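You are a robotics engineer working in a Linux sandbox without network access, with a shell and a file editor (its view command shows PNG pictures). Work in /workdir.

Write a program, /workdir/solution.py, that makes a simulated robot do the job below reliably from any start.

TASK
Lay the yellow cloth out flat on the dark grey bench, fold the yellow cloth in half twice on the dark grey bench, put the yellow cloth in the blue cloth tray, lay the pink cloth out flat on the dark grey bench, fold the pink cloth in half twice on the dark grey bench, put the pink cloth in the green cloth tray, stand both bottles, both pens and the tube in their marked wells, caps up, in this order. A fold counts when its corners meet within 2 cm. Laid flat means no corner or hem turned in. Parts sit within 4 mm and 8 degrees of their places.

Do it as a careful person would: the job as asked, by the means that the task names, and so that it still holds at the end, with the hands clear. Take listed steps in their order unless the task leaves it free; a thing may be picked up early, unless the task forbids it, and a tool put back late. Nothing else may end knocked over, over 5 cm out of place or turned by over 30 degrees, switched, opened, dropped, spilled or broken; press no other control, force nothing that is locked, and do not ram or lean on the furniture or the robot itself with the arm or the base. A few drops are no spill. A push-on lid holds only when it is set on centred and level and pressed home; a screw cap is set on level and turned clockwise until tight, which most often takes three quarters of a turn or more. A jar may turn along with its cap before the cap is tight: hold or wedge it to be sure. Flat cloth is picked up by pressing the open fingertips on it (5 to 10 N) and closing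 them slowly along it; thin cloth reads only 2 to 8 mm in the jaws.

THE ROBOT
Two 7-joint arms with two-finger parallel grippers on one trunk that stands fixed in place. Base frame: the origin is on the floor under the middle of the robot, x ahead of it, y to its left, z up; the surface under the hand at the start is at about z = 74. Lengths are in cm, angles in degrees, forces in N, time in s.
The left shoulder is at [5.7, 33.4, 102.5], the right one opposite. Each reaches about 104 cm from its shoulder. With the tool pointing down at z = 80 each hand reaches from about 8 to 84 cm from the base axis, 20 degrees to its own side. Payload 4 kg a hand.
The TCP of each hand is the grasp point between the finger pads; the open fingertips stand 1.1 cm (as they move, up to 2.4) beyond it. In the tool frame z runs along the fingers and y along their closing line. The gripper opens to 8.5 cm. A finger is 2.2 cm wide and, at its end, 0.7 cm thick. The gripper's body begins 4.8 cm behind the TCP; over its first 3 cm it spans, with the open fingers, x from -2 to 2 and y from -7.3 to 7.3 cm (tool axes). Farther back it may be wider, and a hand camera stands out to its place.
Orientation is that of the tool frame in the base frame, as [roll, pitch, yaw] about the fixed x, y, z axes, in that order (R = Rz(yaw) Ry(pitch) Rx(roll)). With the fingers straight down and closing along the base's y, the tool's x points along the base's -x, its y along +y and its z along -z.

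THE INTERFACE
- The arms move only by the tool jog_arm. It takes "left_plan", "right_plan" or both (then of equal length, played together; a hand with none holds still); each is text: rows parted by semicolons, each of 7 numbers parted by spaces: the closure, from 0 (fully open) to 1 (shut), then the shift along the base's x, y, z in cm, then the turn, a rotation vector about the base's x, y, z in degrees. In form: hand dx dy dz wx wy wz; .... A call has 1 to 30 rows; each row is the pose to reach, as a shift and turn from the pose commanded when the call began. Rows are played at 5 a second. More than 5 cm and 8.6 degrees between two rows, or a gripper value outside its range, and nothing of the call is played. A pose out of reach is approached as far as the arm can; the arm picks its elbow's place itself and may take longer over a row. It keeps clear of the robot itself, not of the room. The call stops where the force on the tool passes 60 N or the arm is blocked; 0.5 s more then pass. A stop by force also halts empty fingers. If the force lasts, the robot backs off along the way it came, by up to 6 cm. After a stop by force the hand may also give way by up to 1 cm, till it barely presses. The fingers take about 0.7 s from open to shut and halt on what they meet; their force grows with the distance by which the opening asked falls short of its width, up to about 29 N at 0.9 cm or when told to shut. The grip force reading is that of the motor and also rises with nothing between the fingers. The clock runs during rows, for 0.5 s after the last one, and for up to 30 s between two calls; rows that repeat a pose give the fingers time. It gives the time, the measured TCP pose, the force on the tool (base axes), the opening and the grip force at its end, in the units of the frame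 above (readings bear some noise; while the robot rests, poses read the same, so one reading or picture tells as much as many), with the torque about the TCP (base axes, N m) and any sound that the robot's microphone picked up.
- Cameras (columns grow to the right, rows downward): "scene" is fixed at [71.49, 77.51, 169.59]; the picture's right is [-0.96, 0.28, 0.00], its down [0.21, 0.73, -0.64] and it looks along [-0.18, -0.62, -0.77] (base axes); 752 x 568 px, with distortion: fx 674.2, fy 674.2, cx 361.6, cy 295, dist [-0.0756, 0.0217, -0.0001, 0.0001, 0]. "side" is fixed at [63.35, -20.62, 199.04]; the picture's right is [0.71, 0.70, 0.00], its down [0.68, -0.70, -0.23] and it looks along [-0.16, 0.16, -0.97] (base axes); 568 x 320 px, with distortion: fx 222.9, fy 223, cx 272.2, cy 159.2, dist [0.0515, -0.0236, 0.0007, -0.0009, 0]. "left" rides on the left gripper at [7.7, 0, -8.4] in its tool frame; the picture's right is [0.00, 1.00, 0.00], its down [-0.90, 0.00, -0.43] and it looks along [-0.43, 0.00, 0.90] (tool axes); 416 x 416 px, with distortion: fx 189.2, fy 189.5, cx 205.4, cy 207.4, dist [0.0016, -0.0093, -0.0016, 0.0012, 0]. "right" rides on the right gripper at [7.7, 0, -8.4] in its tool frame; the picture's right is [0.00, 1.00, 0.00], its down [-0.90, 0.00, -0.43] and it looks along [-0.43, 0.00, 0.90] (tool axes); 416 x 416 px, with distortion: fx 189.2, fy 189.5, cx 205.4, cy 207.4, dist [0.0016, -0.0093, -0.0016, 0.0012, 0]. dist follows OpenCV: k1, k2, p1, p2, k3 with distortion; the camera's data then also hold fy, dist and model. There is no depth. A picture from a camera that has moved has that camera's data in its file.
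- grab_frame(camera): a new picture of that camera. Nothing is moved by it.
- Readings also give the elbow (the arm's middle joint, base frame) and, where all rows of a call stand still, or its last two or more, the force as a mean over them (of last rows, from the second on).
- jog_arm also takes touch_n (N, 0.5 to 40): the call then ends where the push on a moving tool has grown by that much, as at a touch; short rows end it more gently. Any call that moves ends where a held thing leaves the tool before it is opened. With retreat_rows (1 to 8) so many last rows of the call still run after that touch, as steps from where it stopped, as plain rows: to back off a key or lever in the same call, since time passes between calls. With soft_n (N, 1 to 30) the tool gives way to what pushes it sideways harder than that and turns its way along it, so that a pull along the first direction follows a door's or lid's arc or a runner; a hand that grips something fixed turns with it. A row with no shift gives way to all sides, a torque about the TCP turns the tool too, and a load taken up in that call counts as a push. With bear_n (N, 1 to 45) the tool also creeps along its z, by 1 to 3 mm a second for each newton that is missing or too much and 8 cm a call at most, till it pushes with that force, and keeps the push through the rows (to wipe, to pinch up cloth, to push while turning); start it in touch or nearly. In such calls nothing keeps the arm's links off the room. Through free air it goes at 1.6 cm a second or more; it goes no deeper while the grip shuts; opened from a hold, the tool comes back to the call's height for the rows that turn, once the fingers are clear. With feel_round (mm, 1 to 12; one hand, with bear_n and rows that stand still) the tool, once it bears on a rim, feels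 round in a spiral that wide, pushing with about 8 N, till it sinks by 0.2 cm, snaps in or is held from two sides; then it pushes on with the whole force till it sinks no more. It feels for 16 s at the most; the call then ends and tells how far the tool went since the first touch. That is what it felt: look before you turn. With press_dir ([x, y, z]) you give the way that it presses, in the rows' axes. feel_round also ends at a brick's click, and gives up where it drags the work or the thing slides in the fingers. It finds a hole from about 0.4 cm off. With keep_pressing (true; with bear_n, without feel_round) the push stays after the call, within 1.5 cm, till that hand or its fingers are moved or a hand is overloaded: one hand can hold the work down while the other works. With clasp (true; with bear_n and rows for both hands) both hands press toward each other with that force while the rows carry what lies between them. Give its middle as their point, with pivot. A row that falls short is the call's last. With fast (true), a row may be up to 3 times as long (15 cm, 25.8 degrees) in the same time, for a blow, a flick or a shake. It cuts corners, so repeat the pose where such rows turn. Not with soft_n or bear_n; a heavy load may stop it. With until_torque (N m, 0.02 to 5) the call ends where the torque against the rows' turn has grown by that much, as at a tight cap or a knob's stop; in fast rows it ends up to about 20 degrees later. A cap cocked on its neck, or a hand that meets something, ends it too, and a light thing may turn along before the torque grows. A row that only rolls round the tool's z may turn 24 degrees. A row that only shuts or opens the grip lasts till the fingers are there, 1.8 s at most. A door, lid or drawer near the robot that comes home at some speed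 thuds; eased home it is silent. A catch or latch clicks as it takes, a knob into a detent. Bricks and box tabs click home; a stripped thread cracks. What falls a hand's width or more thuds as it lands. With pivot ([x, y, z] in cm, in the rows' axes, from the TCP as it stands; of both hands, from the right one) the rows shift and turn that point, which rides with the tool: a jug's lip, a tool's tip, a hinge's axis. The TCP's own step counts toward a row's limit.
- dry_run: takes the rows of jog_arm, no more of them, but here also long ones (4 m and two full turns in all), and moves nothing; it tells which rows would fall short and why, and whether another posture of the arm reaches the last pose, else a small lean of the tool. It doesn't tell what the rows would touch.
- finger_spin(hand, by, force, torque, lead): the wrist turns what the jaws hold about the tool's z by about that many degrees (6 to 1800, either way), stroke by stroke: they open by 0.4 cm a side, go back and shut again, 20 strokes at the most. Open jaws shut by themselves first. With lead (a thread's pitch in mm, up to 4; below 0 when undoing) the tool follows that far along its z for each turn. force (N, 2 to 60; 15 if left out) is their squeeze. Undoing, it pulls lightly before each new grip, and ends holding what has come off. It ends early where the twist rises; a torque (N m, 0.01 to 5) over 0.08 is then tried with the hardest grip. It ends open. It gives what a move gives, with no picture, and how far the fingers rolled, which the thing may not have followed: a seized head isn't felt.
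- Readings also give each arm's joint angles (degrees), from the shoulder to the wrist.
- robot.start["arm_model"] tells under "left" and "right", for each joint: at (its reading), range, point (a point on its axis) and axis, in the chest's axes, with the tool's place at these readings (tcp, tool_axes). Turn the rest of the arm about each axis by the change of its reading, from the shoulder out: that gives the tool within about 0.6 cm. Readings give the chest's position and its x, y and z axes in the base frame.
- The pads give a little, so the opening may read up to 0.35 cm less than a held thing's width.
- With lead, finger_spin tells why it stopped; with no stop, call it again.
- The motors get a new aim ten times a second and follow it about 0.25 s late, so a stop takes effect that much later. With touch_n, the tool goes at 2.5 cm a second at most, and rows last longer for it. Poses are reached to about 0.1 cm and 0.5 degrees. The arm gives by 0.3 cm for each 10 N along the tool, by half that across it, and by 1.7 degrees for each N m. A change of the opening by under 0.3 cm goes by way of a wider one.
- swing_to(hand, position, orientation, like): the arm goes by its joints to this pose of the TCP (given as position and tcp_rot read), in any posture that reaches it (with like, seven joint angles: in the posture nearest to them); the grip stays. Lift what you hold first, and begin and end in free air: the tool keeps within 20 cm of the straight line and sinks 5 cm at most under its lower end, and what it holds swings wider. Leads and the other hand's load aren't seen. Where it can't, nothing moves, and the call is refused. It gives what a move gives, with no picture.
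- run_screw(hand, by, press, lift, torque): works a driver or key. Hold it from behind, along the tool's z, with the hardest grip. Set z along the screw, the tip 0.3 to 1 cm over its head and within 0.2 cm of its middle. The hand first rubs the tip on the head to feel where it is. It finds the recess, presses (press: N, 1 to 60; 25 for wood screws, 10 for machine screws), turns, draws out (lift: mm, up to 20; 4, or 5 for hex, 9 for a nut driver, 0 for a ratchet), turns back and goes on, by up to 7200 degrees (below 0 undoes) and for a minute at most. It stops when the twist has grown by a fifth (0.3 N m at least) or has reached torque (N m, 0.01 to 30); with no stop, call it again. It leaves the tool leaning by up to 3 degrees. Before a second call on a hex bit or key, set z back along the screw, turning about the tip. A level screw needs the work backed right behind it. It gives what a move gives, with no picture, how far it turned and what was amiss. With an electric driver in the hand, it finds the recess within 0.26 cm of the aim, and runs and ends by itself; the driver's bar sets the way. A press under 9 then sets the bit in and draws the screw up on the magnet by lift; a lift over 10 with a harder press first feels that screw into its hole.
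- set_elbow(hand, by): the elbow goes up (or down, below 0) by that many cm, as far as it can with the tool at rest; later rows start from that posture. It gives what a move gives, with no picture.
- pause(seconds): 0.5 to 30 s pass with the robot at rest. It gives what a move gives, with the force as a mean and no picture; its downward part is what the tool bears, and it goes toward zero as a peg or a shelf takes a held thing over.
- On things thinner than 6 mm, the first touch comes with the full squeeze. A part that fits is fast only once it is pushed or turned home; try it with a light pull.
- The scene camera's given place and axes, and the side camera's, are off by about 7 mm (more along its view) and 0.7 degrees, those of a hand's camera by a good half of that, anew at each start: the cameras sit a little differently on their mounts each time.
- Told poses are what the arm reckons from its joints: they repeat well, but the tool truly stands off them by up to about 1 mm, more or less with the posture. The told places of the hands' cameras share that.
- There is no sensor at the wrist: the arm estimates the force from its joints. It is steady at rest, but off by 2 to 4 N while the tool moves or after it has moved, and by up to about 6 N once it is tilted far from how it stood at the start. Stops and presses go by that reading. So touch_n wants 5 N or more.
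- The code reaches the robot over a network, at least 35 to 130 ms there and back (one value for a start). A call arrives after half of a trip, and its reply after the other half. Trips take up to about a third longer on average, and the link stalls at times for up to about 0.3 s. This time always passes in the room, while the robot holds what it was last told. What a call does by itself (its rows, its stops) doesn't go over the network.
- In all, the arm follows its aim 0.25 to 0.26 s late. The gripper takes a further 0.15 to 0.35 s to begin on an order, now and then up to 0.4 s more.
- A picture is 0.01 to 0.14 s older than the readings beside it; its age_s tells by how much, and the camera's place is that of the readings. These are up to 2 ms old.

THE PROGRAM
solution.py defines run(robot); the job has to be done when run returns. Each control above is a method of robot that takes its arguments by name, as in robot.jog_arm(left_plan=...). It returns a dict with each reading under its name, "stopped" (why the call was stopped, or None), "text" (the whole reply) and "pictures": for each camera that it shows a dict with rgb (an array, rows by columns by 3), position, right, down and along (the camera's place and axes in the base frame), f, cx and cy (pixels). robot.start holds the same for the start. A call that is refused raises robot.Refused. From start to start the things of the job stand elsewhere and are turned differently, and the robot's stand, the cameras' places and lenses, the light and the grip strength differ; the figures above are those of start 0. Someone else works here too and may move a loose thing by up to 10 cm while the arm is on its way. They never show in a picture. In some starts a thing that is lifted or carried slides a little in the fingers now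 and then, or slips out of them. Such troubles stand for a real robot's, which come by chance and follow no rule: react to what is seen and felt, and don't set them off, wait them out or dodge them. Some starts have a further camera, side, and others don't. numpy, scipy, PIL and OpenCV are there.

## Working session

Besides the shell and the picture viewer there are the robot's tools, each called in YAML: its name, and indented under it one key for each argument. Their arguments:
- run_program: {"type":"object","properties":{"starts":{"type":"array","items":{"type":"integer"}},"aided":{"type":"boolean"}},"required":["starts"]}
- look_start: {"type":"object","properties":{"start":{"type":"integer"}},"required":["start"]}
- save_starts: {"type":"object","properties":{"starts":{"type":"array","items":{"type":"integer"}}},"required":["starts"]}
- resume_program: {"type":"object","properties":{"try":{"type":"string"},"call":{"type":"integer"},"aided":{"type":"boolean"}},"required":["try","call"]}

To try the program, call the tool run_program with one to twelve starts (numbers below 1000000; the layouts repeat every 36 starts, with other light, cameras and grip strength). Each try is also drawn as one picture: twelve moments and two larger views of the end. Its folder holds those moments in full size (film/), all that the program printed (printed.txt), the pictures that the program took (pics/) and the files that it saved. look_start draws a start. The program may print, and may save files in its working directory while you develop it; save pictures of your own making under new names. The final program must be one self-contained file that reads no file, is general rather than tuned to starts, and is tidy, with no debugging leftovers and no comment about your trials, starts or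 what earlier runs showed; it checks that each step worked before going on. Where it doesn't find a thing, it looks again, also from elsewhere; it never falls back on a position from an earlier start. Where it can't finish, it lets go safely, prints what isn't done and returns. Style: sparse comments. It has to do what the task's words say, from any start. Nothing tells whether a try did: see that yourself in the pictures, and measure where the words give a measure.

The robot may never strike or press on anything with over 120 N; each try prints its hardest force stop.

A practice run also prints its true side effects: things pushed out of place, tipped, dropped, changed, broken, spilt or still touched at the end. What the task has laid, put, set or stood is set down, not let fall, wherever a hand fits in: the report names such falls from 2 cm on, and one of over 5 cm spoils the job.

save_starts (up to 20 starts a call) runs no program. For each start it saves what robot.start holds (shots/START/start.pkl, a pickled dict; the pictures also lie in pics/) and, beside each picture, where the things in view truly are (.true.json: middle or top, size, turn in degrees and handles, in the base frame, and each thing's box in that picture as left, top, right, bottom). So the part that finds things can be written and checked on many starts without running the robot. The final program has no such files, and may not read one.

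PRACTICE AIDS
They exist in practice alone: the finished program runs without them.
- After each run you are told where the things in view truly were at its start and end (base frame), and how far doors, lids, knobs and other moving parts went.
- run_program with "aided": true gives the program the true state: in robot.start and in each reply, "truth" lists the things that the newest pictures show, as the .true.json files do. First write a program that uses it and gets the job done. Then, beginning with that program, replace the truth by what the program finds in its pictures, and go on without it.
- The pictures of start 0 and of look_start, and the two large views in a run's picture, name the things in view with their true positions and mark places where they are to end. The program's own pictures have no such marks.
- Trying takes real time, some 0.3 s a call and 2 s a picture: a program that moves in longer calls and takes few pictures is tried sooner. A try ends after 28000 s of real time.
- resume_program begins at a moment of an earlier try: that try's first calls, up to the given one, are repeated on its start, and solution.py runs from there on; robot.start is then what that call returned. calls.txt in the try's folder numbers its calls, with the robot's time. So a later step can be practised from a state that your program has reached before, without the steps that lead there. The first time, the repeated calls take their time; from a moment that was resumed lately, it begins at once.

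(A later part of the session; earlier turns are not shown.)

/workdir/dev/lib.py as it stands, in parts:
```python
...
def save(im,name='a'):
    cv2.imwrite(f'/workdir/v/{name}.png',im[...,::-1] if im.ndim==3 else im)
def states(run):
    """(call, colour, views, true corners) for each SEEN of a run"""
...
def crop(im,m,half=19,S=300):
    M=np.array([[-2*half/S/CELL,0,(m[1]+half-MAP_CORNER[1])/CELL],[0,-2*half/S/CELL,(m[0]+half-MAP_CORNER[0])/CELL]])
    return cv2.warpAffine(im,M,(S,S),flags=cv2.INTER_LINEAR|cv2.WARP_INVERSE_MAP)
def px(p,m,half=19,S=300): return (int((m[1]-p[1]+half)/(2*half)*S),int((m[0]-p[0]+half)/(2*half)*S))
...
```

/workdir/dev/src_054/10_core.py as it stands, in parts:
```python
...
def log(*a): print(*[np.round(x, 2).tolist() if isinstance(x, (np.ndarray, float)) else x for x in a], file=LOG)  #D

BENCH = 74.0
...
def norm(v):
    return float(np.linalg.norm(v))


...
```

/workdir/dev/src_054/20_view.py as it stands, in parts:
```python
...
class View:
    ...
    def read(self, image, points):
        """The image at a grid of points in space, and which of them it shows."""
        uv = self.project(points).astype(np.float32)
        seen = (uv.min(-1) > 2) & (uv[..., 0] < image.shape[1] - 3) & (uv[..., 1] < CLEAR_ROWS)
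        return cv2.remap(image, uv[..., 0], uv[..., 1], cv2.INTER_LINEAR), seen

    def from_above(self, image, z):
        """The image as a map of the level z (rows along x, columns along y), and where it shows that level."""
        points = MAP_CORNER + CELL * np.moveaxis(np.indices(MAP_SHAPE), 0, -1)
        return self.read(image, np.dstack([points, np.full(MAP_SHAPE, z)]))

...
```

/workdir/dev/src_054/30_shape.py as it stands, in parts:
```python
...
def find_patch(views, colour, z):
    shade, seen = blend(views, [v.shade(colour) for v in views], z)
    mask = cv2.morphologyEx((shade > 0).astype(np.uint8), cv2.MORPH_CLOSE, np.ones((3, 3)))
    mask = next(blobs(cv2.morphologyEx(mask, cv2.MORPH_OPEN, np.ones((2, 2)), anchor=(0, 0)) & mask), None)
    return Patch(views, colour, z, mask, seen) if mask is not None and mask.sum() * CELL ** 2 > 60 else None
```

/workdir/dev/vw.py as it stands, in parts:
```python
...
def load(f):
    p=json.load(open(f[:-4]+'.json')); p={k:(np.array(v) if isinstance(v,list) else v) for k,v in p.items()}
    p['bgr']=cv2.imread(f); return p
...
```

```bash
cd /workdir; head -12 runs/055_start0/printed.txt | cut -c1-200; cat runs/055_start0/log.txt | cut -c1-200 | head -14; grep -h -o "Refused.*\|Stopped.*" runs/054_start12/printed.txt; tail -12 runs/054_start12/log.txt | cut -c1-330
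```

```text
start ([-39, 28, -69, 90, 26, 80, 147], [21, 46, 140]) ([0, 19, -37, 80, 11, 85, 143], [19, -34, 143])
over ([26, 28, -21, 66, 10, 87, -45], [24, 25, 140]) ([12, 14, -4, 85, 1, 80, -15], [16, -31, 143])
swing right [-11.  19. -45.  85.  30.  87. -36.] ([25, 28, -21, 67, 10, 87, -45], [24, 25, 140]) ([-18, 20, -45, 84, 14, 82, -28], [19, -38, 142])
pre ([48, 28, -16, 103, 30, 46, -82], [19, 19, 140]) ([1, 53, -37, 60, 21, 88, -32], [40, -33, 128])
at -10 87 0 None ([50, 38, -14, 91, 31, 49, -82], [23, 14, 136]) ([6, 53, -37, 69, 20, 80, -40], [39, -30, 128])
at -10 77.5 0 None ([53, 47, -10, 95, 38, 37, -90], [25, 9, 131]) ([6, 60, -35, 73, 24, 69, -41], [42, -30, 124])
at -10 91 0 None ([49, 35, -16, 88, 29, 54, -78], [22, 15, 137]) ([5, 50, -38, 66, 19, 85, -40], [38, -31, 130])
at 15 91 0 a pose is out of reach ([22, 14, -16, 123, 24, 33, -56], [16, 30, 143]) ([40, 75, -32, 2, 20, 114, -44], [38, -7, 113])
at 10 89 28 None ([48, 34, -10, 101, 37, 67, -79], [22, 16, 137]) ([8, 60, -49, 64, 10, 63, -41], [42, -29, 124])
at -18 78 28 None ([66, 75, -9, 33, 33, 95, -74], [23, -4, 114]) ([-25, 64, -48, 86, 15, 57, -18], [40, -49, 122])
at -20 86 0 None ([57, 49, -15, 71, 30, 58, -82], [24, 7, 130]) ([-6, 50, -38, 78, 22, 76, -33], [38, -37, 130])
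over ([24, 29, -24, 67, 11, 87, -46], [24, 25, 140]) ([-19, 20, -48, 84, 15, 82, -29], [19, -38, 142])
#1 jog_ 5s t=5.5 l 46.0 2.5 107.0 y180 l0,0 F-0,1,-0 w8.52/0 r 45.9 -22.5 107.0 y-180 l-0,0 F0,1,1 w8.52/0   
#2 swin 4s t=8.1 r 45.9 -22.5 107.0 y-180 l-0,0 F-1,1,0 w8.52/0  {'hand': 'right', 'position': [45.94, -22.51, 107.0], 'orientation': [-179.9, 0.2, 0.1], 'like': [-11.060000000000004, 18.52, -45.0, 85
#3 jog_ 3s t=10.5 l 36.0 -4.0 90.0 y180 l16,-0 F1,0,-1 w8.52/0 r 56.1 -16.0 90.1 y-180 l-16,0 F-0,-1,2 w8.52/0   
#4 jog_ 2s t=12.3 l 40.0 -10.0 87.0 y180 l16,0 F1,1,-0 w8.52/0 r 51.5 -10.0 86.9 y-180 l-16,-0 F-0,-1,2 w8.52/0   
#5 jog_ 2s t=13.4 l 40.0 -10.0 77.4 y180 l16,0 F-0,1,-0 w8.52/0 r 51.6 -9.9 77.5 y-180 l-16,-0 F1,-1,-0 w8.52/0   
#6 jog_ 1s t=14.8 l 40.0 -9.9 91.2 y180 l16,-0 F-0,1,1 w8.52/0 r 51.6 -10.1 91.0 y-180 l-16,0 F-0,-0,-1 w8.52/0   
#7 jog_ 2s t=17.0 l 40.0 15.0 90.9 y180 l16,-0 F-0,1,-0 w8.52/0 r 51.6 13.2 90.9 y-180 l-16,0 F0,-1,1 w8.52/0   
SHORT ['right hand out of reach, approached as far as the arm can: row 6 (row 6: joint 4 at its end (1 is at the shoulder); short by 1.9 cm and 0.0 degrees)'] [([21.7, 14.0, -15.6, 123.0, 24.4, 32.6, 
#8 jog_ 2s t=19.6 l 40.0 10.0 89.0 y180 l16,28 F-1,1,0 w8.52/0 r 51.5 10.1 88.9 y-180 l-16,28 F-1,-1,0 w8.52/0   
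#9 jog_ 3s t=22.4 l 40.1 -18.0 78.0 y180 l16,28 F-1,2,-0 w8.52/0 r 51.7 -18.1 78.1 y-180 l-16,28 F-1,-0,0 w8.52/0   
#10 jog_ 2s t=24.7 l 39.9 -20.0 85.9 y180 l16,-0 F-0,2,-0 w8.52/0 r 51.5 -20.1 85.8 y-180 l-16,-0 F0,-2,-0 w8.52/0   
#11 jog_ 3s t=26.8 l 46.0 2.5 107.0 y180 l0,0 F-1,1,-0 w8.52/0 r 46.0 -22.4 107.1 y-180 l-0,0 F-2,-2,2 w8.52/0   
#12 set_ 1s t=28.0 r 46.1 -22.4 107.1 y-180 l-0,0 F-1,-1,2 w8.52/0  {'hand': 'right', 'by': 30} 
#13 set_ 2s t=30.5 r 46.1 -22.5 107.0 y-180 l-0,0 F-1,0,2 w8.52/0  {'hand': 'right', 'by': -8} 
Stopped: it found no way there; nothing moved. Not done: the yellow cloth, the pink cloth, the alcohol bottle, the cleaner bottle, the flux pen, the oil pen, the swab tube.
#306 grab 1s t=741.7 left  
#307 grab 1s t=741.7 right  
SEEN yellow area 375 notch 0.48 [13.7, 27.1, 13.3, 27.5] dent 0.24 whole  TRUE 0.51 75.0 [0.9, 27.1, 0.3, 27.8] at [[40.2, -1.2, 74.1], [40.3, -2.1, 74.3], [39.9, -29.2, 74.3], [40.1, -29.0, 74.1]]
FOLD False variant 1 [([40.8, -15.5, 76.5], 179, [16.0, -0.0]), ([52.5, -15.6, 76.5], -181, [-16.0, 0.0])]
#308 jog_ 4s t=746.0 l 40.1 -10.0 96.6 y148 l11,-0 F-1,-0,0 w5.76/0 r 53.3 -21.0 96.0 y-153 l-11,0 F-0,3,-0 w5.76/0   
SHORT ['left hand out of reach, approached as far as the arm can: row 10 (row 10: the arm would meet the other arm; short by 1.0 cm and 4.0 degrees)'] [([57.1, 31.6, 1.5, 79.5, 8.6, 62.9, -27.3], [18.39, 14.79, 138.3]), ([30.6, 38.5, 33.9, 73.7, -20.8, 85.1, 30.3], [29.1, -20.09, 135.19])]
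#309 jog_ 3s t=748.8 l 35.5 -15.4 90.1 y179 l16,-0 F-1,-0,-0 w4.56/0 r 56.0 -15.7 89.0 y-181 l-16,0 F1,2,-0 w4.49/0   
SHORT ['left hand out of reach, approached as far as the arm can: row 8 (row 8: the arm would meet the other arm; short by 2.1 cm and 0.0 degrees)'] [([72.7, 37.5, 10.6, 83.4, 9.8, 52.8, -69.3], [14.2, 8.61, 135.8]), ([29.1, 50.2, 28.4, 63.8, -23.8, 86.7, -2.9], [34.69, -17.72, 129.2])]
#310 jog_ 1s t=749.5 l 35.5 -15.4 91.0 y179 l16,-0 F-0,0,-0 w4.56/0   
SHORT ['left hand out of reach, approached as far as the arm can: row 1 (row 1: the arm would meet the other arm; short by 3.1 cm and 0.0 degrees)'] [([72.6, 36.8, 10.6, 82.9, 9.7, 53.9, -69.0], [14.11, 8.98, 136.11])]
#312 jog_ 1s t=750.4 l 35.5 -15.4 91.0 y179 l16,-0 F-0,0,-0 w4.56/0 r 56.0 -15.7 88.9 y-181 l-16,0 F1,3,0 w4.49/0   
#313 jog_ 4s t=754.2 l 38.0 35.9 104.0 y150 l-0,-0 F-1,-2,0 w8.48/0 r 38.0 -36.0 104.0 y-150 l-0,-0 F2,2,-2 w8.48/0   
```

```bash
cd /workdir; grep -n "SEEN pink" runs/054_start22/log.txt | cut -c1-200 | head; awk '/^#19[0-9] /{f=1} /^#24[0-9] /{f=0} f' runs/054_start22/log.txt | grep -v "grab" | cut -c1-200 | head -44
```

```text
52:SEEN pink area 184 notch 2.7 [21.2, 3.9, 22.8, 14.4] dent 1.21 whole  TRUE 0.26 79.8 [7.6, 13.6, 13.5, 8.1] at [[56.0, -13.0, 74.1], [63.3, -11.0, 74.1], [76.9, -12.1, 74.1], [63.7, -13.9, 76.3]]
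65:SEEN pink area 171 notch 2.35 [14.1, 14.6, 14.6, 11.6] dent 0.71 whole  TRUE 0.24 79.3 [2.7, 12.1, 3.5, 9.6] at [[78.4, -12.0, 74.2], [77.1, -14.4, 74.1], [86.7, -7.1, 74.1], [84.4, -4.5, 74.3]]
204:SEEN pink area 170 notch 2.19 [14.8, 15.9, 13.5, 10.8] dent 0.65 whole  TRUE 0.24 79.3 [2.7, 12.1, 3.5, 9.6] at [[78.4, -12.0, 74.2], [77.1, -14.4, 74.1], [86.7, -7.1, 74.1], [84.4, -4.5, 74.3]]
217:SEEN pink area 261 notch 3.5 [15.3, 25.7, 9.8, 21.2] dent 1.83 whole  TRUE 0.36 77.9 [13.5, 12.3, 14.1, 15.5] at [[44.5, 3.2, 74.1], [57.9, 4.4, 74.1], [51.6, -6.2, 74.1], [38.3, -11.0, 74.5]]
242:SEEN pink area 302 notch 4.78 [20.3, 33.0, 13.3, 18.8] dent 4.25 whole  TRUE 0.42 77.6 [12.0, 10.2, 25.2, 25.8] at [[48.8, 5.0, 74.4], [56.3, 14.4, 74.1], [51.5, 5.4, 74.1], [59.1, -18.6, 74.1]]
263:SEEN pink area 295 notch 5.36 [23.0, 14.9, 15.3, 28.3] dent 5.36 whole  TRUE 0.4 77.4 [13.3, 6.8, 25.2, 25.8] at [[32.3, 10.7, 75.5], [45.3, 13.4, 74.2], [42.0, 7.5, 74.1], [30.6, -15.0, 74.1]]
282:SEEN pink area 307 notch 8.62 [32.5, 14.7, 32.5, 14.7] dent 6.64 whole  TRUE 0.43 77.1 [12.7, 9.2, 22.5, 26.0] at [[33.0, -6.9, 74.1], [28.9, 5.1, 74.1], [38.0, 3.8, 74.1], [58.9, -4.6, 74.1]]
300:SEEN pink area 107 notch 1.98 [16.8, 0.2, 23.2, 12.5] dent 0.54 CUT  TRUE 0.17 106.2 [13.6, 8.0, 20.0, 18.1] at [[40.6, -12.1, 85.9], [46.2, -17.5, 74.8], [42.7, -18.7, 81.9], [45.6, -19.4, 101.7]
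304:SEEN pink area 137 notch 7.01 [10.2, 21.2, 10.2, 21.2] dent 5.12 whole  TRUE 0.17 106.1 [13.6, 7.8, 19.6, 17.4] at [[23.5, -26.4, 86.1], [30.7, -25.0, 74.7], [29.1, -27.7, 81.8], [32.2, -25.8, 101
#190 jog_ 7s t=425.3 r 57.6 -13.7 77.0 y-126 l0,-0 F2,-0,1 w6.00/1   
#191 jog_ 14s t=429.1 r 57.6 -13.6 77.0 y-126 l-0,0 F0,0,1 w0.24/38   
#192 jog_ 5s t=430.2 r 57.6 -13.7 80.5 y-126 l-0,0 F1,1,-0 w0.24/38   
#193 jog_ 14s t=433.3 l 66.9 7.3 105.5 y99 l9,-4 F-0,0,0 w0.28/37 r 67.0 -11.0 106.0 y-152 l8,2 F1,1,-0 w0.24/38   
#194 jog_ 6s t=434.8 l 66.9 8.5 105.5 y99 l9,-4 F0,-3,0 w0.28/38 r 67.0 -12.1 106.0 y-152 l8,3 F1,2,0 w0.24/37  {'touch_n': 5} stopped in row 5 (left hand): the force on the tool changed by as much as
LAY whole False way -1.0 span 18.25 taut 20.59 flip False
#195 jog_ 13s t=438.3 l 35.0 8.2 80.5 y99 l1,-0 F1,-1,-1 w0.28/38 r 35.1 -12.0 80.6 y-152 l-0,0 F0,2,1 w0.24/38   
#196 jog_ 5s t=440.1 l 35.0 8.2 80.5 y99 l0,-0 F0,0,0 w3.00/0 r 35.1 -12.0 80.5 y-152 l-0,0 F1,1,0 w3.04/0   
#197 jog_ 1s t=441.1 l 35.0 8.2 87.1 y99 l0,-0 F0,0,-1 w3.00/0 r 35.0 -12.0 87.0 y-152 l-0,0 F0,0,0 w3.04/0   
#198 jog_ 2s t=442.9 l 46.0 10.6 106.9 y99 l-0,0 F-2,-1,-1 w8.48/0 r 46.1 -14.4 107.1 y-152 l0,-0 F1,0,0 w8.52/0   
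SEEN pink area 295 notch 5.36 [23.0, 14.9, 15.3, 28.3] dent 5.36 whole  TRUE 0.4 77.4 [13.3, 6.8, 25.2, 25.8] at [[32.3, 10.7, 75.5], [45.3, 13.4, 74.2], [42.0, 7.5, 74.1], [30.6, -15.0, 74.1]]
ROUND stale 1 [([43.8, 9.0], True), ([32.5, 7.5], True)]
#201 jog_ 4s t=447.9 l 44.6 9.1 87.0 y182 l-16,-1 F1,-1,-1 w4.48/0 r 32.1 7.5 87.0 y-173 l8,1 F0,1,-0 w4.52/0   
#202 jog_ 3s t=449.9 l 44.4 9.0 77.4 y182 l-16,-1 F0,-0,0 w4.48/0 r 32.1 7.5 77.2 y-174 l8,1 F1,2,-0 w4.52/0   
#203 jog_ 6s t=451.6 l 44.4 9.0 76.6 y182 l-16,-1 F-0,-0,8 w4.52/1 r 32.1 7.6 76.5 y-174 l8,1 F1,1,7 w4.52/0  {'bear_n': 8, 'press_dir': [0, 0, -1]} 
#204 jog_ 44s t=465.8 l 44.5 8.9 76.8 y182 l-15,-1 F1,-1,7 w0.24/18 r 32.2 7.5 76.8 y-173 l8,1 F1,-0,8 w0.60/22  {'bear_n': 8, 'press_dir': [0, 0, -1]} 
#205 jog_ 19s t=469.8 l 66.8 4.5 103.1 y258 l2,-17 F1,1,1 w0.24/18 r 66.9 -8.2 103.2 y-90 l4,10 F0,-0,-0 w0.40/38   
#206 jog_ 9s t=471.3 l 66.8 5.3 103.1 y258 l2,-18 F0,-3,1 w0.24/18 r 66.9 -8.9 103.2 y-90 l4,10 F1,3,0 w0.40/38  {'touch_n': 5} stopped in row 4 (left hand): the force on the tool changed by as much a
LAY whole False way -1.0 span 12.46 taut 14.26 flip False
#207 jog_ 22s t=474.6 l 42.5 5.0 77.0 y258 l0,-15 F1,-2,2 w0.24/18 r 42.6 -8.8 77.0 y-90 l-0,8 F0,0,4 w0.40/38   
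#208 jog_ 7s t=476.4 l 42.5 4.9 76.8 y258 l0,-15 F1,2,6 w0.24/18 r 42.6 -8.8 76.9 y-90 l-0,8 F-1,-1,8 w0.40/38  {'bear_n': 8, 'press_dir': [0, 0, -1]} 
#209 jog_ 9s t=479.0 l 39.7 4.9 76.0 y258 l1,-15 F2,1,6 w6.12/0 r 39.7 -8.8 76.1 y-90 l0,8 F3,0,3 w6.08/2   
#210 jog_ 5s t=481.6 l 37.1 5.0 77.0 y258 l0,-15 F2,2,0 w0.00/28 r 37.1 -8.8 77.2 y-90 l-0,8 F1,0,-0 w0.00/31   
#211 jog_ 4s t=483.4 l 37.2 5.0 76.8 y258 l0,-15 F-1,2,7 w0.00/27 r 37.1 -8.8 76.5 y-90 l0,8 F1,0,9 w0.00/30  {'bear_n': 8, 'press_dir': [0, 0, -1]} 
#212 jog_ 5s t=485.3 l 30.4 4.9 76.8 y258 l1,-15 F3,-1,9 w0.00/28 r 30.6 -8.8 76.5 y-90 l1,8 F6,-0,8 w0.00/30  {'bear_n': 8, 'press_dir': [0, 0, -1]} 
#213 jog_ 3s t=486.8 l 30.1 5.0 82.7 y258 l0,-15 F-1,1,-1 w1.28/0 r 30.1 -8.9 82.7 y-90 l0,8 F1,1,-0 w1.28/0   
#214 jog_ 2s t=488.8 l 46.0 10.6 107.0 y258 l-0,-0 F0,-1,0 w8.52/0 r 46.0 -14.4 107.0 y-90 l-0,0 F1,-1,0 w8.52/0   
SEEN pink area 307 notch 8.62 [32.5, 14.7, 32.5, 14.7] dent 6.64 whole  TRUE 0.43 77.1 [12.7, 9.2, 22.5, 26.0] at [[33.0, -6.9, 74.1], [28.9, 5.1, 74.1], [38.0, 3.8, 74.1], [58.9, -4.6, 74.1]]
ROUND stale 2 [([35.0, 5.0], False), ([53.0, -3.6], False)]
#217 jog_ 5s t=495.3 l 35.0 4.9 87.0 y111 l0,-0 F1,-1,0 w6.04/0 r 53.0 -3.6 87.0 y-187 l-0,0 F1,-0,0 w6.04/0   
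#218 jog_ 3s t=496.8 l 35.1 5.0 77.9 y111 l-0,0 F1,-1,-1 w6.04/0 r 53.0 -3.6 77.9 y-188 l0,-0 F0,-0,0 w6.04/0   
#219 jog_ 24s t=505.8 l 35.1 5.0 77.9 y111 l0,0 F-0,-1,-0 w0.00/30 r 53.0 -3.6 78.0 y-188 l0,-0 F1,0,-0 w0.20/38   
#220 jog_ 4s t=506.8 l 35.0 5.0 81.4 y111 l0,0 F-0,-2,-2 w0.00/31 r 53.0 -3.5 81.5 y-188 l0,-0 F1,0,0 w0.20/38   
#221 jog_ 7s t=509.0 l 35.1 5.0 77.0 y111 l-0,-0 F0,-2,-0 w6.08/0   
#222 jog_ 24s t=517.9 l 35.0 5.0 77.0 y111 l0,0 F0,0,-1 w0.16/38   
#223 jog_ 3s t=518.9 l 35.1 5.0 80.5 y111 l0,0 F-2,-1,0 w0.16/38   
#224 jog_ 12s t=522.2 l 25.0 8.0 106.0 y46 l0,0 F1,-1,-1 w0.16/38 r 24.9 -11.9 106.0 y-252 l0,-0 F0,0,0 w0.20/38   
#225 jog_ 7s t=524.0 l 25.0 9.9 106.0 y46 l-0,0 F1,-2,1 w0.16/38 r 25.0 -13.8 106.0 y-252 l-0,-0 F2,1,-0 w0.20/38  {'touch_n': 5} stopped in row 6 (left hand): the force on the tool changed by as much
LAY whole False way 1.0 span 19.91 taut 23.65 flip False
#226 jog_ 12s t=527.4 l 57.0 9.7 80.5 y46 l0,0 F-2,-2,-0 w0.16/38 r 56.9 -13.6 80.5 y-252 l-0,-0 F1,0,0 w0.20/37   
#227 jog_ 5s t=529.2 l 57.0 9.7 80.5 y46 l0,0 F-1,-1,-0 w2.96/0 r 57.0 -13.6 80.5 y-252 l-0,-0 F0,-0,-0 w3.00/0   
#228 jog_ 3s t=530.2 l 57.0 9.8 87.1 y46 l0,0 F-0,0,-1 w2.96/0 r 57.0 -13.6 87.0 y-252 l-0,-0 F0,-0,0 w3.00/0   
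#229 jog_ 7s t=532.1 l 46.0 10.5 107.0 y46 l0,-0 F-1,0,0 w8.52/0 r 46.0 -14.4 107.0 y-252 l0,0 F2,0,0 w8.48/0   
SEEN pink area 107 notch 1.98 [16.8, 0.2, 23.2, 12.5] dent 0.54 CUT  TRUE 0.17 106.2 [13.6, 8.0, 20.0, 18.1] at [[40.6, -12.1, 85.9], [46.2, -17.5, 74.8], [42.7, -18.7, 81.9], [45.6, -19.4, 101.7]]
```

```bash
cd /workdir; python3 - <<'E'
from PIL import Image
import glob,os,json
fs=sorted(glob.glob('runs/054_start22/pics/*_right.png'),key=lambda f:int(os.path.basename(f).split('_')[0]))
for i,f in enumerate(fs):
    p=json.load(open(f[:-4]+'.json')); print(i,os.path.basename(f),[round(v) for v in p['position']],end=' | ')
E
grep -c "TRUE [0-9.]* \(8[5-9]\|9[0-9]\|10[0-9]\)\.[0-9] " runs/05*/log.txt runs/03[5-9]*/log.txt | grep -v ":0"
```

```text
0 000_right.png [46, -12, 109] | 1 003_right.png [38, -7, 115] | 2 007_right.png [61, -19, 116] | 3 010_right.png [48, -42, 115] | 4 045_right.png [69, -28, 115] | 5 060_right.png [75, -17, 117] | 6 063_right.png [68, -1, 116] | 7 083_right.png [52, -10, 115] | 8 102_right.png [47, -7, 116] | 9 105_right.png [27, -26, 97] | 10 109_right.png [68, -22, 97] | 11 112_right.png [46, -7, 96] | 12 126_right.png [46, -7, 116] | 13 129_right.png [62, -1, 93] | 14 145_right.png [54, -14, 115] | 15 147_right.png [63, -29, 110] | 16 156_right.png [63, -30, 110] | 17 160_right.png [54, -14, 116] | 18 162_right.png [63, -30, 109] | 19 165_right.png [54, -16, 92] | 20 175_right.png [63, -30, 110] | 21 179_right.png [79, -24, 117] | 22 191_right.png [53, -10, 115] | 23 216_right.png [43, -7, 116] | 24 236_right.png [53, -11, 116] | 25 253_right.png [46, -7, 116] | 26 270_right.png [48, -22, 116] | 27 273_right.png [35, -22, 116] | 28 295_right.png [44, -7, 116] | 29 298_right.png [54, -14, 115] | 30 301_right.png [71, -15, 116] |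 31 308_right.png [54, 6, 116] | 32 312_right.png [54, -38, 116] | 33 315_right.png [74, -38, 116] | runs/050_start26/log.txt:5
runs/054_start22/log.txt:2
```

```bash
cd /workdir; python3 - <<'E'
from PIL import Image
fs=['runs/054_start22/pics/%s_right.png'%n for n in ('236','253','270','273')]
im=Image.new('RGB',(416*4,416))
for i,f in enumerate(fs): im.paste(Image.open(f),(416*i,0))
im.save('v/a.png')
E
grep -n -B7 -m1 "TRUE [0-9.]* \(8[5-9]\|9[0-9]\|10[0-9]\)\.[0-9] " runs/050_start26/log.txt | cut -c1-220
```

```text
255-#187 jog_ 42s t=402.2 r 59.3 -41.8 77.9 y-180 l0,43 F-1,1,0 w0.39/0   
256-#188 grab 3s t=402.2 scene  
257-SPY in 78.2 [[55.3, -25.7, 74.6], [51.3, -33.6, 74.5], [56.6, -27.0, 74.5], [55.5, -26.1, 74.5]]
258-#189 jog_ 8s t=403.8 r 59.4 -40.9 78.9 y-180 l0,43 F-0,1,-2 w0.39/0   
259-#190 jog_ 12s t=405.6 r 59.3 -43.5 87.9 y-180 l0,43 F0,-0,-1 w0.39/0   
260-#191 jog_ 13s t=407.5 r 55.5 -34.8 101.0 y-180 l0,-2 F-2,-2,-2 w0.39/0   
261-#192 grab 1s t=407.5 right  
262:SEEN yellow area 301 notch 7.32 [12.6, 23.8, 23.2, 18.5] dent 6.3 CUT  TRUE 0.12 100.0 [10.3, 5.6, 2.9, 2.0] at [[52.9, -29.3, 83.8], [52.7, -38.9, 87.5], [53.5, -33.9, 85.0], [52.6, -31.2, 84.5]]
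```

View /workdir/v/a.png

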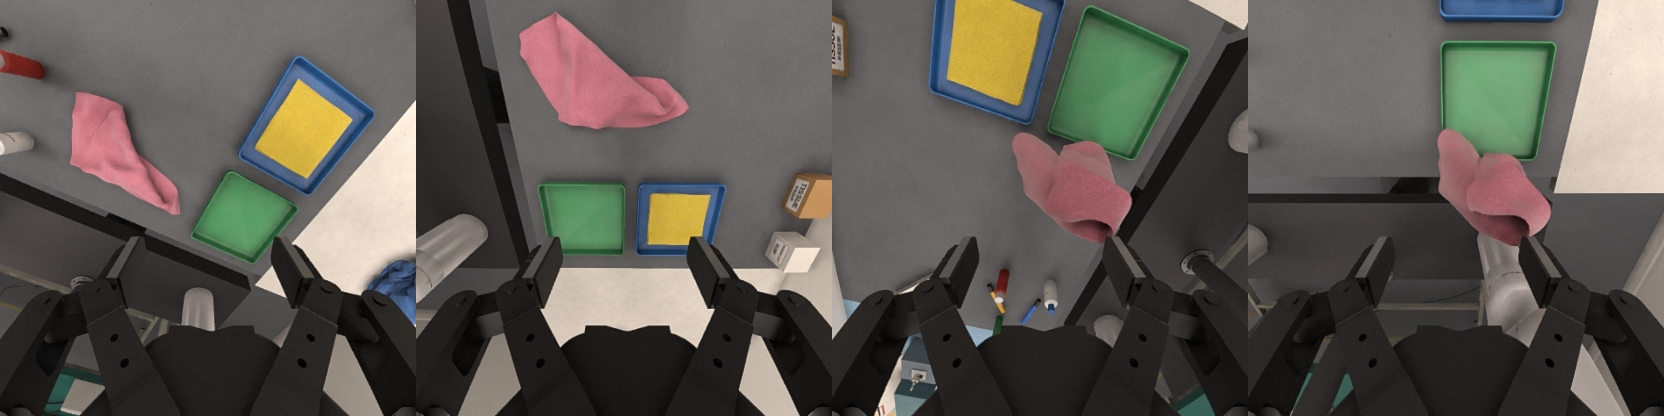

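```bash
cd /workdir; cat > dev/f6.py <<'E'
import sys,re,glob,ast,numpy as np
# per fold sequence: ear sizes when flat, corners after fold 1, corners after fold 2
np.set_printoptions(precision=1,suppress=True,linewidth=220)
def C(l): return np.array(ast.literal_eval(l.split(' at ')[1]))
for run in sys.argv[1:]:
  for d in sorted(glob.glob(f'runs/{run}_start*')):
    L=open(d+'/log.txt').read().split('\n'); ears={}; last=None; state=None
    for i,l in enumerate(L):
        if l.startswith('#'): n=l.split()[0]
        if l.startswith('CORNER'):
            w=l.split(); ears[int(w[1])]=(float(w[w.index('size')+1]),float(w[-1]))
        if l.startswith('FOLD True'): e0=dict(ears); state='f1'; tries=0
        if l.startswith('FOLD False'): tries+=1; state='f2try'; n2=n
        if l.startswith('RUNWAY') and state=='f2try': state='f2'
        if l.startswith('SEEN'):
            c=C(l)
            if state=='f1': c1=c; state=None
            if state=='f2':
                state=None
                q=max(np.linalg.norm(a[:2]-b[:2]) for a in c for b in c)
                far=int(np.argmax([np.linalg.norm(a[:2]-np.median(c[:,:2],0)) for a in c]))
                end=np.sign(c1[:,1]-c1[:,1].mean()); top=[c1[k,2]>=max(c1[j,2] for j in range(4) if end[j]==end[k]) for k in range(4)]
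                g=[np.linalg.norm(np.diff(c1[end==s][:,:2],axis=0)) for s in (1,-1)]
                nxt=[x for x in L[i+1:] if x.startswith(('NOSE','ROUND','FOLD','SEEN'))][:1]
                print(d[5:].ljust(12),n2.ljust(5),'try',tries,'q %.1f'%q,'far',far,'ACC' if nxt and nxt[0].startswith('NOSE') else '   ','| ears',*['%d:%.1f/%.1f'%(k,*e0.get(k,(9,9))) for k in (1,3)],'| f1 gaps %.1f %.1f'%tuple(g),*['%d%s%s z%.1f'%(k,'T' if top[k] else 'b','+' if end[k]>0 else '-',c1[k,2]-74) for k in (1,3)])
E
python3 dev/f6.py 053 054
```

```text
053_start0   #192  try 1 q 3.5 far 3     | ears 1:0.6/1.0 3:0.4/0.7 | f1 gaps 0.4 0.2 1b+ z0.1 3T- z0.9
053_start13  #102  try 1 q 2.8 far 3 ACC | ears 1:0.3/0.3 3:0.4/0.2 | f1 gaps 0.4 0.8 1b+ z0.1 3T- z0.6
053_start17  #100  try 1 q 1.3 far 2 ACC | ears 1:-0.0/0.0 3:0.4/0.0 | f1 gaps 0.8 0.4 1b- z0.1 3T+ z0.3
053_start17  #267  try 1 q 6.4 far 3     | ears 1:-0.1/0.0 3:0.4/0.2 | f1 gaps 1.1 1.3 1T+ z0.1 3b- z0.1
053_start17  #374  try 1 q 3.6 far 1     | ears 1:0.1/0.2 3:0.6/0.0 | f1 gaps 0.5 1.1 1b+ z0.1 3T- z0.1
053_start21  #322  try 1 q 6.7 far 1     | ears 1:0.1/0.0 3:0.1/0.0 | f1 gaps 0.3 0.7 1b+ z0.5 3T- z0.1
053_start24  #338  try 1 q 1.4 far 2 ACC | ears 1:0.1/0.0 3:0.2/0.6 | f1 gaps 0.3 0.6 1T+ z0.2 3b- z0.1
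053_start28  #128  try 1 q 1.0 far 2 ACC | ears 1:0.3/0.4 3:0.1/0.4 | f1 gaps 0.2 0.2 1T+ z0.7 3b- z0.1
053_start28  #326  try 1 q 5.9 far 1     | ears 1:-0.0/0.0 3:-0.2/0.0 | f1 gaps 0.4 0.1 1b- z0.1 3T+ z0.3
053_start3   #173  try 1 q 5.6 far 1     | ears 1:0.1/0.1 3:0.3/0.6 | f1 gaps 0.5 0.3 1b- z0.1 3T+ z0.7
053_start35  #93   try 1 q 1.9 far 1 ACC | ears 1:0.3/0.5 3:0.4/0.2 | f1 gaps 0.4 0.2 1T- z0.7 3b+ z0.1
053_start35  #204  try 1 q 8.6 far 3     | ears 1:0.4/0.0 3:-0.3/0.1 | f1 gaps 0.6 0.4 1T+ z0.5 3b- z0.1
053_start35  #370  try 1 q 1.3 far 3 ACC | ears 1:0.2/0.4 3:0.6/1.1 | f1 gaps 0.6 0.3 1b+ z0.1 3T- z1.4
053_start4   #114  try 1 q 1.2 far 2 ACC | ears 1:0.6/1.2 3:0.1/0.0 | f1 gaps 0.6 0.2 1T+ z1.6 3b- z0.1
053_start4   #261  try 1 q 1.2 far 0 ACC | ears 1:-0.0/0.0 3:0.3/0.3 | f1 gaps 0.1 0.3 1T+ z0.3 3b- z0.1
053_start7   #190  try 1 q 1.5 far 3 ACC | ears 1:0.1/0.0 3:-0.1/0.1 | f1 gaps 0.5 0.2 1b+ z0.2 3T- z0.4
053_start7   #312  try 1 q 1.1 far 3 ACC | ears 1:0.1/0.0 3:0.5/0.0 | f1 gaps 0.4 0.3 1b+ z0.1 3T- z0.2
054_start10  #149  try 2 q 1.6 far 1 ACC | ears 1:0.4/0.5 3:0.4/0.1 | f1 gaps 0.8 0.2 1T- z0.8 3b+ z0.1
054_start10  #267  try 2 q 7.5 far 1     | ears 1:0.3/0.0 3:0.4/0.3 | f1 gaps 0.7 0.2 1T- z0.3 3b+ z0.1
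054_start10  #381  try 1 q 1.2 far 2 ACC | ears 1:0.5/0.0 3:0.4/0.1 | f1 gaps 0.1 0.4 1b- z0.5 3T+ z0.5
054_start15  #138  try 2 q 2.6 far 1     | ears 1:0.4/0.0 3:0.4/0.2 | f1 gaps 0.4 0.6 1T+ z0.3 3b- z0.1
054_start15  #319  try 2 q 2.9 far 0     | ears 1:0.1/0.0 3:0.3/0.0 | f1 gaps 0.2 0.3 1T- z0.2 3b+ z0.1
054_start19  #149  try 3 q 3.5 far 0     | ears 1:0.3/0.5 3:0.0/0.1 | f1 gaps 0.4 0.7 1b- z0.1 3T+ z0.5
054_start19  #269  try 1 q 1.0 far 2 ACC | ears 1:0.4/1.4 3:0.2/0.5 | f1 gaps 1.0 0.6 1b- z0.1 3T+ z0.9
054_start19  #402  try 1 q 4.6 far 1 ACC | ears 1:0.1/0.2 3:0.5/1.0 | f1 gaps 0.7 0.8 1T+ z0.4 3b- z0.1
054_start22  #102  try 1 q 1.2 far 2 ACC | ears 1:0.1/0.0 3:0.3/0.0 | f1 gaps 0.2 0.4 1b- z0.1 3T+ z0.3
054_start27  #116  try 1 q 0.9 far 1 ACC | ears 1:0.2/0.0 3:0.2/0.0 | f1 gaps 0.6 0.1 1T- z0.3 3b+ z0.1
054_start27  #619  try 3 q 3.0 far 2     | ears 1:0.4/0.0 3:0.3/1.1 | f1 gaps 0.5 0.2 1b+ z0.1 3T- z1.4
054_start31  #175  try 2 q 7.1 far 0     | ears 1:0.5/0.0 3:0.7/1.1 | f1 gaps 0.3 0.7 1T- z0.3 3T+ z0.1
054_start31  #324  try 1 q 1.0 far 2 ACC | ears 1:0.3/0.3 3:0.1/0.0 | f1 gaps 0.1 0.1 1b- z0.1 3T+ z0.2
054_start38  #152  try 3 q 8.8 far 2     | ears 1:0.3/0.2 3:0.3/0.5 | f1 gaps 0.8 0.5 1T- z0.1 3T+ z0.9
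054_start38  #319  try 1 q 0.8 far 0 ACC | ears 1:0.6/0.7 3:0.1/0.4 | f1 gaps 0.2 0.1 1T+ z0.9 3b- z0.1
054_start45  #293  try 1 q 1.6 far 3 ACC | ears 1:0.1/0.5 3:0.5/0.7 | f1 gaps 0.9 1.5 1b+ z0.1 3T- z1.3
054_start45  #549  try 2 q 2.3 far 3     | ears 1:0.6/1.5 3:0.0/0.3 | f1 gaps 0.5 0.6 1b+ z0.1 3T- z0.7
054_start53  #235  try 1 q 1.1 far 2 ACC | ears 1:0.4/0.0 3:0.6/0.0 | f1 gaps 1.1 0.5 1b- z0.3 3T+ z0.3
054_start53  #533  try 3 q 2.9 far 3 ACC | ears 1:0.5/0.8 3:0.0/0.2 | f1 gaps 2.7 0.1 1b+ z0.1 3T- z0.4
054_start6   #313  try 2 q 1.3 far 0 ACC | ears 1:0.3/0.4 3:0.8/1.0 | f1 gaps 0.3 0.3 1T+ z0.8 3b- z0.1
054_start8   #190  try 1 q 1.3 far 3 ACC | ears 1:0.1/0.1 3:0.1/0.0 | f1 gaps 0.4 0.4 1b+ z0.1 3T- z0.2
054_start8   #323  try 1 q 2.0 far 0 ACC | ears 1:0.5/0.0 3:0.3/0.0 | f1 gaps 0.5 0.5 1T- z0.1 3T+ z0.2
```

```bash
cd /workdir; cat dev/sv2.py; cat dev/lib.py; awk '/^#402 /{f=1} /^#44[0-9] /{f=0} f' runs/054_start19/log.txt | cut -c1-200 | grep -v SHORT | head -40
```

```text
exec(open('/workdir/dev/lib.py').read())
# sv2.py size run:area,area run:area ...
S=int(sys.argv[1]); tiles=[]
for spec in sys.argv[2:]:
    run,areas=spec.split(':'); areas=areas.split(',')
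    L=open(f'/workdir/runs/{run}/log.txt').read().splitlines()
    seen=[l for l in L if l.startswith('SEEN')]
    for l,(n,(col,vs,c)) in zip(seen,states(run).items()):
        if l.split()[3] in areas and vs:
            ims=[v.from_above(v.rgb,BENCH+0.2) for v in vs]
            im=(sum(i.astype(np.float32)*s[...,None] for i,s in ims)/np.maximum(sum(s.astype(int) for _,s in ims),1)[...,None]).astype(np.uint8)
            p=find_patch(vs,col,BENCH+0.2); m=p.middle
            t=crop(im,m,18,S)
            for k,q in enumerate(c): cv2.circle(t,px(q,m,18,S),2,(255,0,0),-1)
            cv2.putText(t,f'{run[9:]}#{n} {l.split()[3]} top{l.split("TRUE")[1].split()[1]}',(3,14),0,0.45,(255,255,255),1); tiles.append(t)
k=1200//S
while len(tiles)%k: tiles.append(tiles[0]*0)
save(np.vstack([np.hstack(tiles[i:i+k]) for i in range(0,len(tiles),k)]))
import sys,glob,json,pickle,os,numpy as np,cv2
os.chdir('/workdir/v')
exec(''.join(open(f).read() for f in sorted(glob.glob('/workdir/src/*.py'))))
def log(*a): print(*[np.round(x, 2).tolist() if isinstance(x, (np.ndarray, float)) else x for x in a])
def loadpic(f):
    p=json.load(open(f[:-4]+'.json')); p['rgb']=np.ascontiguousarray(cv2.imread(f)[...,::-1]); return p
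def truth(s): return json.load(open(f'/workdir/shots/{s%36}/all.json'))
def survey(run,hand):
    vs=[View(p,h,np.zeros(6)) for h,p in pickle.load(open(f'/workdir/runs/{run}/views.pkl','rb')) if h==hand]
    return vs
def save(im,name='a'):
    cv2.imwrite(f'/workdir/v/{name}.png',im[...,::-1] if im.ndim==3 else im)
def states(run):
    """(call, colour, views, true corners) for each SEEN of a run"""
    run=glob.glob('/workdir/runs/'+run)[0]
    f=open(run+'/seen.pkl','rb'); seen=[]
    while True:
        try: seen.append(pickle.load(f))
        except EOFError: break
    L=open(run+'/log.txt').read().splitlines()
    mounts=dict(zip(HANDS,[np.array(eval(l[6:l.index(']')+1])) for l in L if l.startswith('mount')]))
    grabs=[int(l.split()[0][1:]) for l in L if l.startswith('#') and ' grab ' in l]
    fs=sorted(glob.glob(run+'/pics/*.png'),key=lambda f:int(os.path.basename(f).split('_')[0])); fs=fs[len(fs)-len(grabs):]
    out={}
    for n,col,rim,c in seen:
        vs=[]
        for k in (n-1,n):
            if k in grabs:
                f=fs[grabs.index(k)]; h=f.split('_')[-1][:-4]
                if h in HANDS: vs.append(View(loadpic(f),h,mounts.get(h,np.zeros(6))))
        out[n]=(col,vs,c)
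    return out
def crop(im,m,half=19,S=300):
    M=np.array([[-2*half/S/CELL,0,(m[1]+half-MAP_CORNER[1])/CELL],[0,-2*half/S/CELL,(m[0]+half-MAP_CORNER[0])/CELL]])
    return cv2.warpAffine(im,M,(S,S),flags=cv2.INTER_LINEAR|cv2.WARP_INVERSE_MAP)
def px(p,m,half=19,S=300): return (int((m[1]-p[1]+half)/(2*half)*S),int((m[0]-p[0]+half)/(2*half)*S))
def pics(run):
    fs=sorted(glob.glob(f'/workdir/runs/{run}/pics/*.png'),key=lambda f:int(os.path.basename(f).split('_')[0]))
    L=open(f'/workdir/runs/{run}/log.txt').read().splitlines()
    g=[i for i,l in enumerate(L) if l.startswith('#') and ' grab ' in l]
    return fs[len(fs)-len(g):],g,L
def before(run,key):
    """(line, picture file, mount, block) for each log line that starts with key"""
    fs,g,L=pics(run); out=[]; mount=np.zeros(6); block=None
    for i,l in enumerate(L):
        if l.startswith('wells'): mount=np.array(eval(l.split('mount ')[1].split(' misses')[0])); block=Block(*eval(l.split('block ')[1].split(' mount')[0]))
        if l.startswith(key): out.append((l,fs[max(j for j,x in enumerate(g) if x<i)],mount,block))
    return out
#402 grab 1s t=951.1 right  
SEEN pink area 376 notch 0.33 [13.7, 27.4, 13.3, 27.4] dent 0.25 whole  TRUE 0.51 74.9 [27.4, 0.8, 27.3, 0.8] at [[39.8, -24.3, 74.2], [40.0, 3.1, 74.4], [40.1, 3.8, 74.1], [39.9, -23.5, 74.1]]
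FOLD False variant 1 [([40.8, -10.3, 76.5], 180, [16.0, 0.0]), ([52.5, -10.3, 76.5], -180, [-16.0, -0.0])]
#403 jog_ 7s t=959.2 l 40.0 -4.8 96.6 y148 l11,0 F0,0,-1 w5.80/0 r 53.2 -15.6 95.9 y-152 l-11,-0 F-1,-2,1 w5.80/0   
#404 jog_ 3s t=962.0 l 34.5 -10.3 90.6 y180 l16,-0 F0,0,-0 w4.46/0 r 56.0 -10.2 89.0 y-180 l-16,-0 F0,-1,1 w4.46/0   
#405 jog_ 3s t=966.7 l 34.5 -10.4 93.4 y180 l16,-0 F-1,0,0 w4.46/0   
#406 swin 7s t=973.5 l 42.0 26.0 106.0 y90 l0,-0 F1,-0,2 w4.46/0  {'hand': 'left', 'position': [42.0, 26.0, 106.0], 'orientation': [179.99999999999997, 0.0, -90.00000000000003], 'like': [-20, 22, -45,
#407 jog_ 1s t=974.6 r 56.0 -10.4 102.1 y-180 l-16,-0 F0,-1,-0 w4.46/0   
#408 swin 4s t=979.4 r 42.0 -26.0 106.0 y-90 l0,-0 F2,0,1 w4.46/0  {'hand': 'right', 'position': [42.0, -26.0, 106.0], 'orientation': [-179.99999999999997, 0.0, 90.00000000000003], 'like': [-20, 22, -
#409 jog_ 4s t=983.5 l 40.8 -10.3 86.9 y180 l16,0 F0,1,-0 w4.46/0 r 52.5 -10.3 87.0 y-180 l-16,0 F-1,-2,1 w4.46/0   
#410 grab 1s t=983.5 left  
#411 grab 1s t=983.5 right  
UNMOVED 0.0
MIDDLE left -13.85 14.1 pleat 0.0
MIDDLE right -13.9 13.55 pleat 0.0
#412 jog_ 2s t=984.9 l 40.8 -10.3 77.4 y180 l16,0 F-0,1,1 w4.46/0 r 52.5 -10.3 77.2 y-180 l-16,-0 F0,-0,2 w4.46/0   
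#413 jog_ 6s t=986.6 l 40.8 -10.4 76.5 y180 l16,-0 F-1,2,7 w4.54/1 r 52.6 -10.3 76.5 y-180 l-16,-0 F0,-3,9 w4.54/1  {'bear_n': 8, 'press_dir': [0, 0, -1]} 
#414 jog_ 15s t=990.2 l 40.9 -10.6 76.7 y180 l16,-1 F1,-1,8 w1.19/1 r 52.6 -10.3 76.7 y-180 l-16,0 F0,-2,8 w1.19/1  {'bear_n': 8, 'press_dir': [0, 0, -1]} 
#415 jog_ 4s t=991.1 l 40.8 -10.4 76.8 y180 l16,-0 F2,-1,3 w1.19/1 r 52.5 -10.4 76.8 y-180 l-16,0 F1,-0,-0 w1.15/0   
#416 jog_ 26s t=995.9 l 40.8 -10.3 76.7 y180 l16,-0 F1,2,4 w0.43/30 r 52.4 -10.4 76.8 y-180 l-16,-0 F-1,-2,1 w0.32/30   
#417 jog_ 13s t=997.5 l 40.8 -10.2 90.9 y180 l16,0 F0,1,0 w0.43/30 r 52.5 -10.3 91.0 y-180 l-16,-0 F-2,-0,-1 w0.32/29   
RUNWAY 0.79 [40.0, -15.8] [0.0, -1.0] 28
#418 jog_ 24s t=1000.4 l 34.2 8.0 91.1 y180 l16,28 F1,1,-2 w0.43/30 r 45.8 8.0 91.2 y-180 l-16,28 F-2,-1,-2 w0.32/30   
#419 grab 2s t=1000.4 scene  
SPY hanging 90.7 [[32.6, 8.4, 77.1], [35.9, 15.4, 81.4], [33.1, 9.7, 76.8], [33.5, 9.2, 76.8]]
#420 jog_ 24s t=1004.2 l 34.2 -17.0 77.1 y180 l16,28 F1,1,1 w0.47/30 r 45.9 -17.0 77.0 y-180 l-16,28 F-0,1,2 w0.36/30   
#421 jog_ 4s t=1005.5 l 34.2 -16.1 77.8 y180 l16,28 F-0,-0,-2 w2.95/0 r 45.9 -16.0 77.8 y-180 l-15,28 F-1,-1,-3 w3.02/0   
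#422 jog_ 3s t=1007.4 l 34.2 -17.9 86.3 y180 l16,0 F0,0,-0 w2.95/0 r 45.9 -17.9 86.4 y-180 l-16,0 F1,-1,-0 w3.02/0   
#423 jog_ 2s t=1010.1 l 46.0 1.1 106.9 y180 l0,-0 F-0,1,0 w8.53/0 r 46.1 -23.8 107.0 y-180 l-0,-0 F1,-1,2 w8.53/0   
#424 grab 1s t=1010.1 left  
#425 grab 1s t=1010.1 right  
SEEN pink area 191 notch 0.7 [14.7, 13.2, 13.7, 13.5] dent 0.29 whole  TRUE 0.27 78.0 [4.6, 4.3, 0.6, 1.6] at [[32.4, -4.2, 74.1], [36.9, -5.2, 74.6], [33.1, -3.2, 75.0], [33.6, -3.4, 74.7]]
#426 jog_ 2s t=1012.8 r 27.9 -38.9 101.0 y-180 l0,-0 F1,1,1 w8.53/0   
#427 grab 1s t=1012.8 right  
NOSE [39.83, -17.75] [0.01, -1.0] lacking -0.55
#428 jog_ 3s t=1015.8 l 38.1 36.0 104.0 y150 l-0,-0 F-0,1,-1 w8.53/0   
#429 jog_ 2s t=1018.0 r 39.9 -19.7 87.0 y-179 l-1,54 F-4,0,-3 w3.20/0   
#430 grab 1s t=1018.0 right  
UNMOVED 1.24
#431 jog_ 1s t=1019.6 r 39.8 -19.7 77.5 y-179 l-1,54 F-2,-0,-4 w3.20/0   
```

```bash
cd /workdir; cat > dev/sv3.py <<'E'
exec(open('/workdir/dev/lib.py').read())
# montage of the views after fold 2 (outline near 13.7 square), on the bench
S=200; tiles=[]
for run in sorted(glob.glob('/workdir/runs/05[34]_start*')):
    run=os.path.basename(run)
    L=open(f'/workdir/runs/{run}/log.txt').read().splitlines()
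    idx=[i for i,l in enumerate(L) if l.startswith('SEEN')]
    st=states(run)
    for i in idx:
        nxt=[x for x in L[i+1:i+8] if x.startswith(('NOSE','ROUND','FOLD','SEEN'))][:1]
        if not (nxt and nxt[0].startswith('NOSE')): continue
        n=int([x for x in L[:i] if x.startswith('#')][-1].split()[0][1:])
        if n not in st: continue
        col,vs,c=st[n]
        if len(vs)<2: continue
        p=find_patch(vs,col,BENCH+0.8); m=p.middle
        q=max(np.linalg.norm(a[:2]-b[:2]) for a in c for b in c)
        ims=[v.from_above(v.rgb,BENCH+0.8) for v in vs]
        im=(sum(i.astype(np.float32)*s[...,None] for i,s in ims)/np.maximum(sum(s.astype(int) for _,s in ims),1)[...,None]).astype(np.uint8)
        t=crop(im,m,9,S)
        for k,x in enumerate(c): cv2.circle(t,px(x,m,9,S),2,(255,0,0),-1)
        sl=np.hypot(*p.slopes)[p.depth>1.0]
        cv2.putText(t,f'{run[2:3]}_{run[9:]}#{n} q{q:.1f} z{L[i].split("TRUE")[1].split()[1]}',(3,12),0,0.4,(255,255,255),1)
        cv2.putText(t,'r %.2f %.2f'%(np.percentile(sl,90),np.percentile(sl,98)),(3,S-4),0,0.4,(255,255,255),1); tiles.append((q,t))
tiles=[t for q,t in sorted(tiles,key=lambda x:-x[0])]
k=7
while len(tiles)%k: tiles.append(tiles[0]*0)
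save(np.vstack([np.hstack(tiles[i:i+k]) for i in range(0,len(tiles),k)]))
E
python3 dev/sv3.py
```

```text
Traceback (most recent call last):
  File "/workdir/dev/sv3.py", line 8, in <module>
    st=states(run)
  File "<string>", line 16, in states
FileNotFoundError: [Errno 2] No such file or directory: '/workdir/runs/053_start2/seen.pkl'
```

View /workdir/v/a.png

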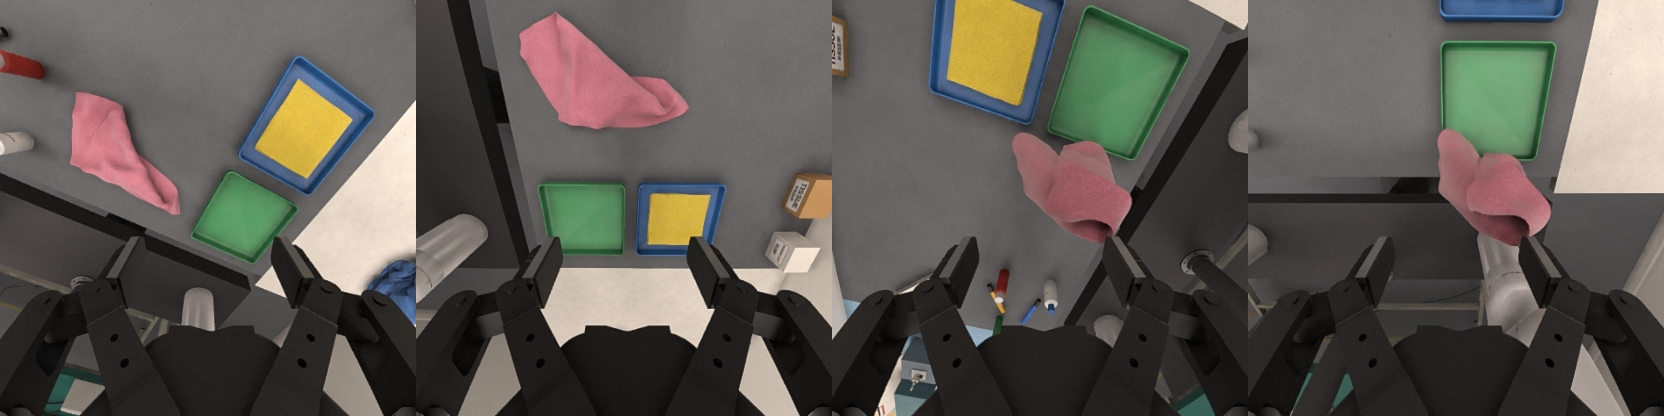

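```bash
cd /workdir; sed -i 's|    st=states(run)|    if not os.path.exists(f"/workdir/runs/{run}/seen.pkl"): continue\n    st=states(run)|' dev/sv3.py; python3 dev/sv3.py
```

```text
(no output)
```

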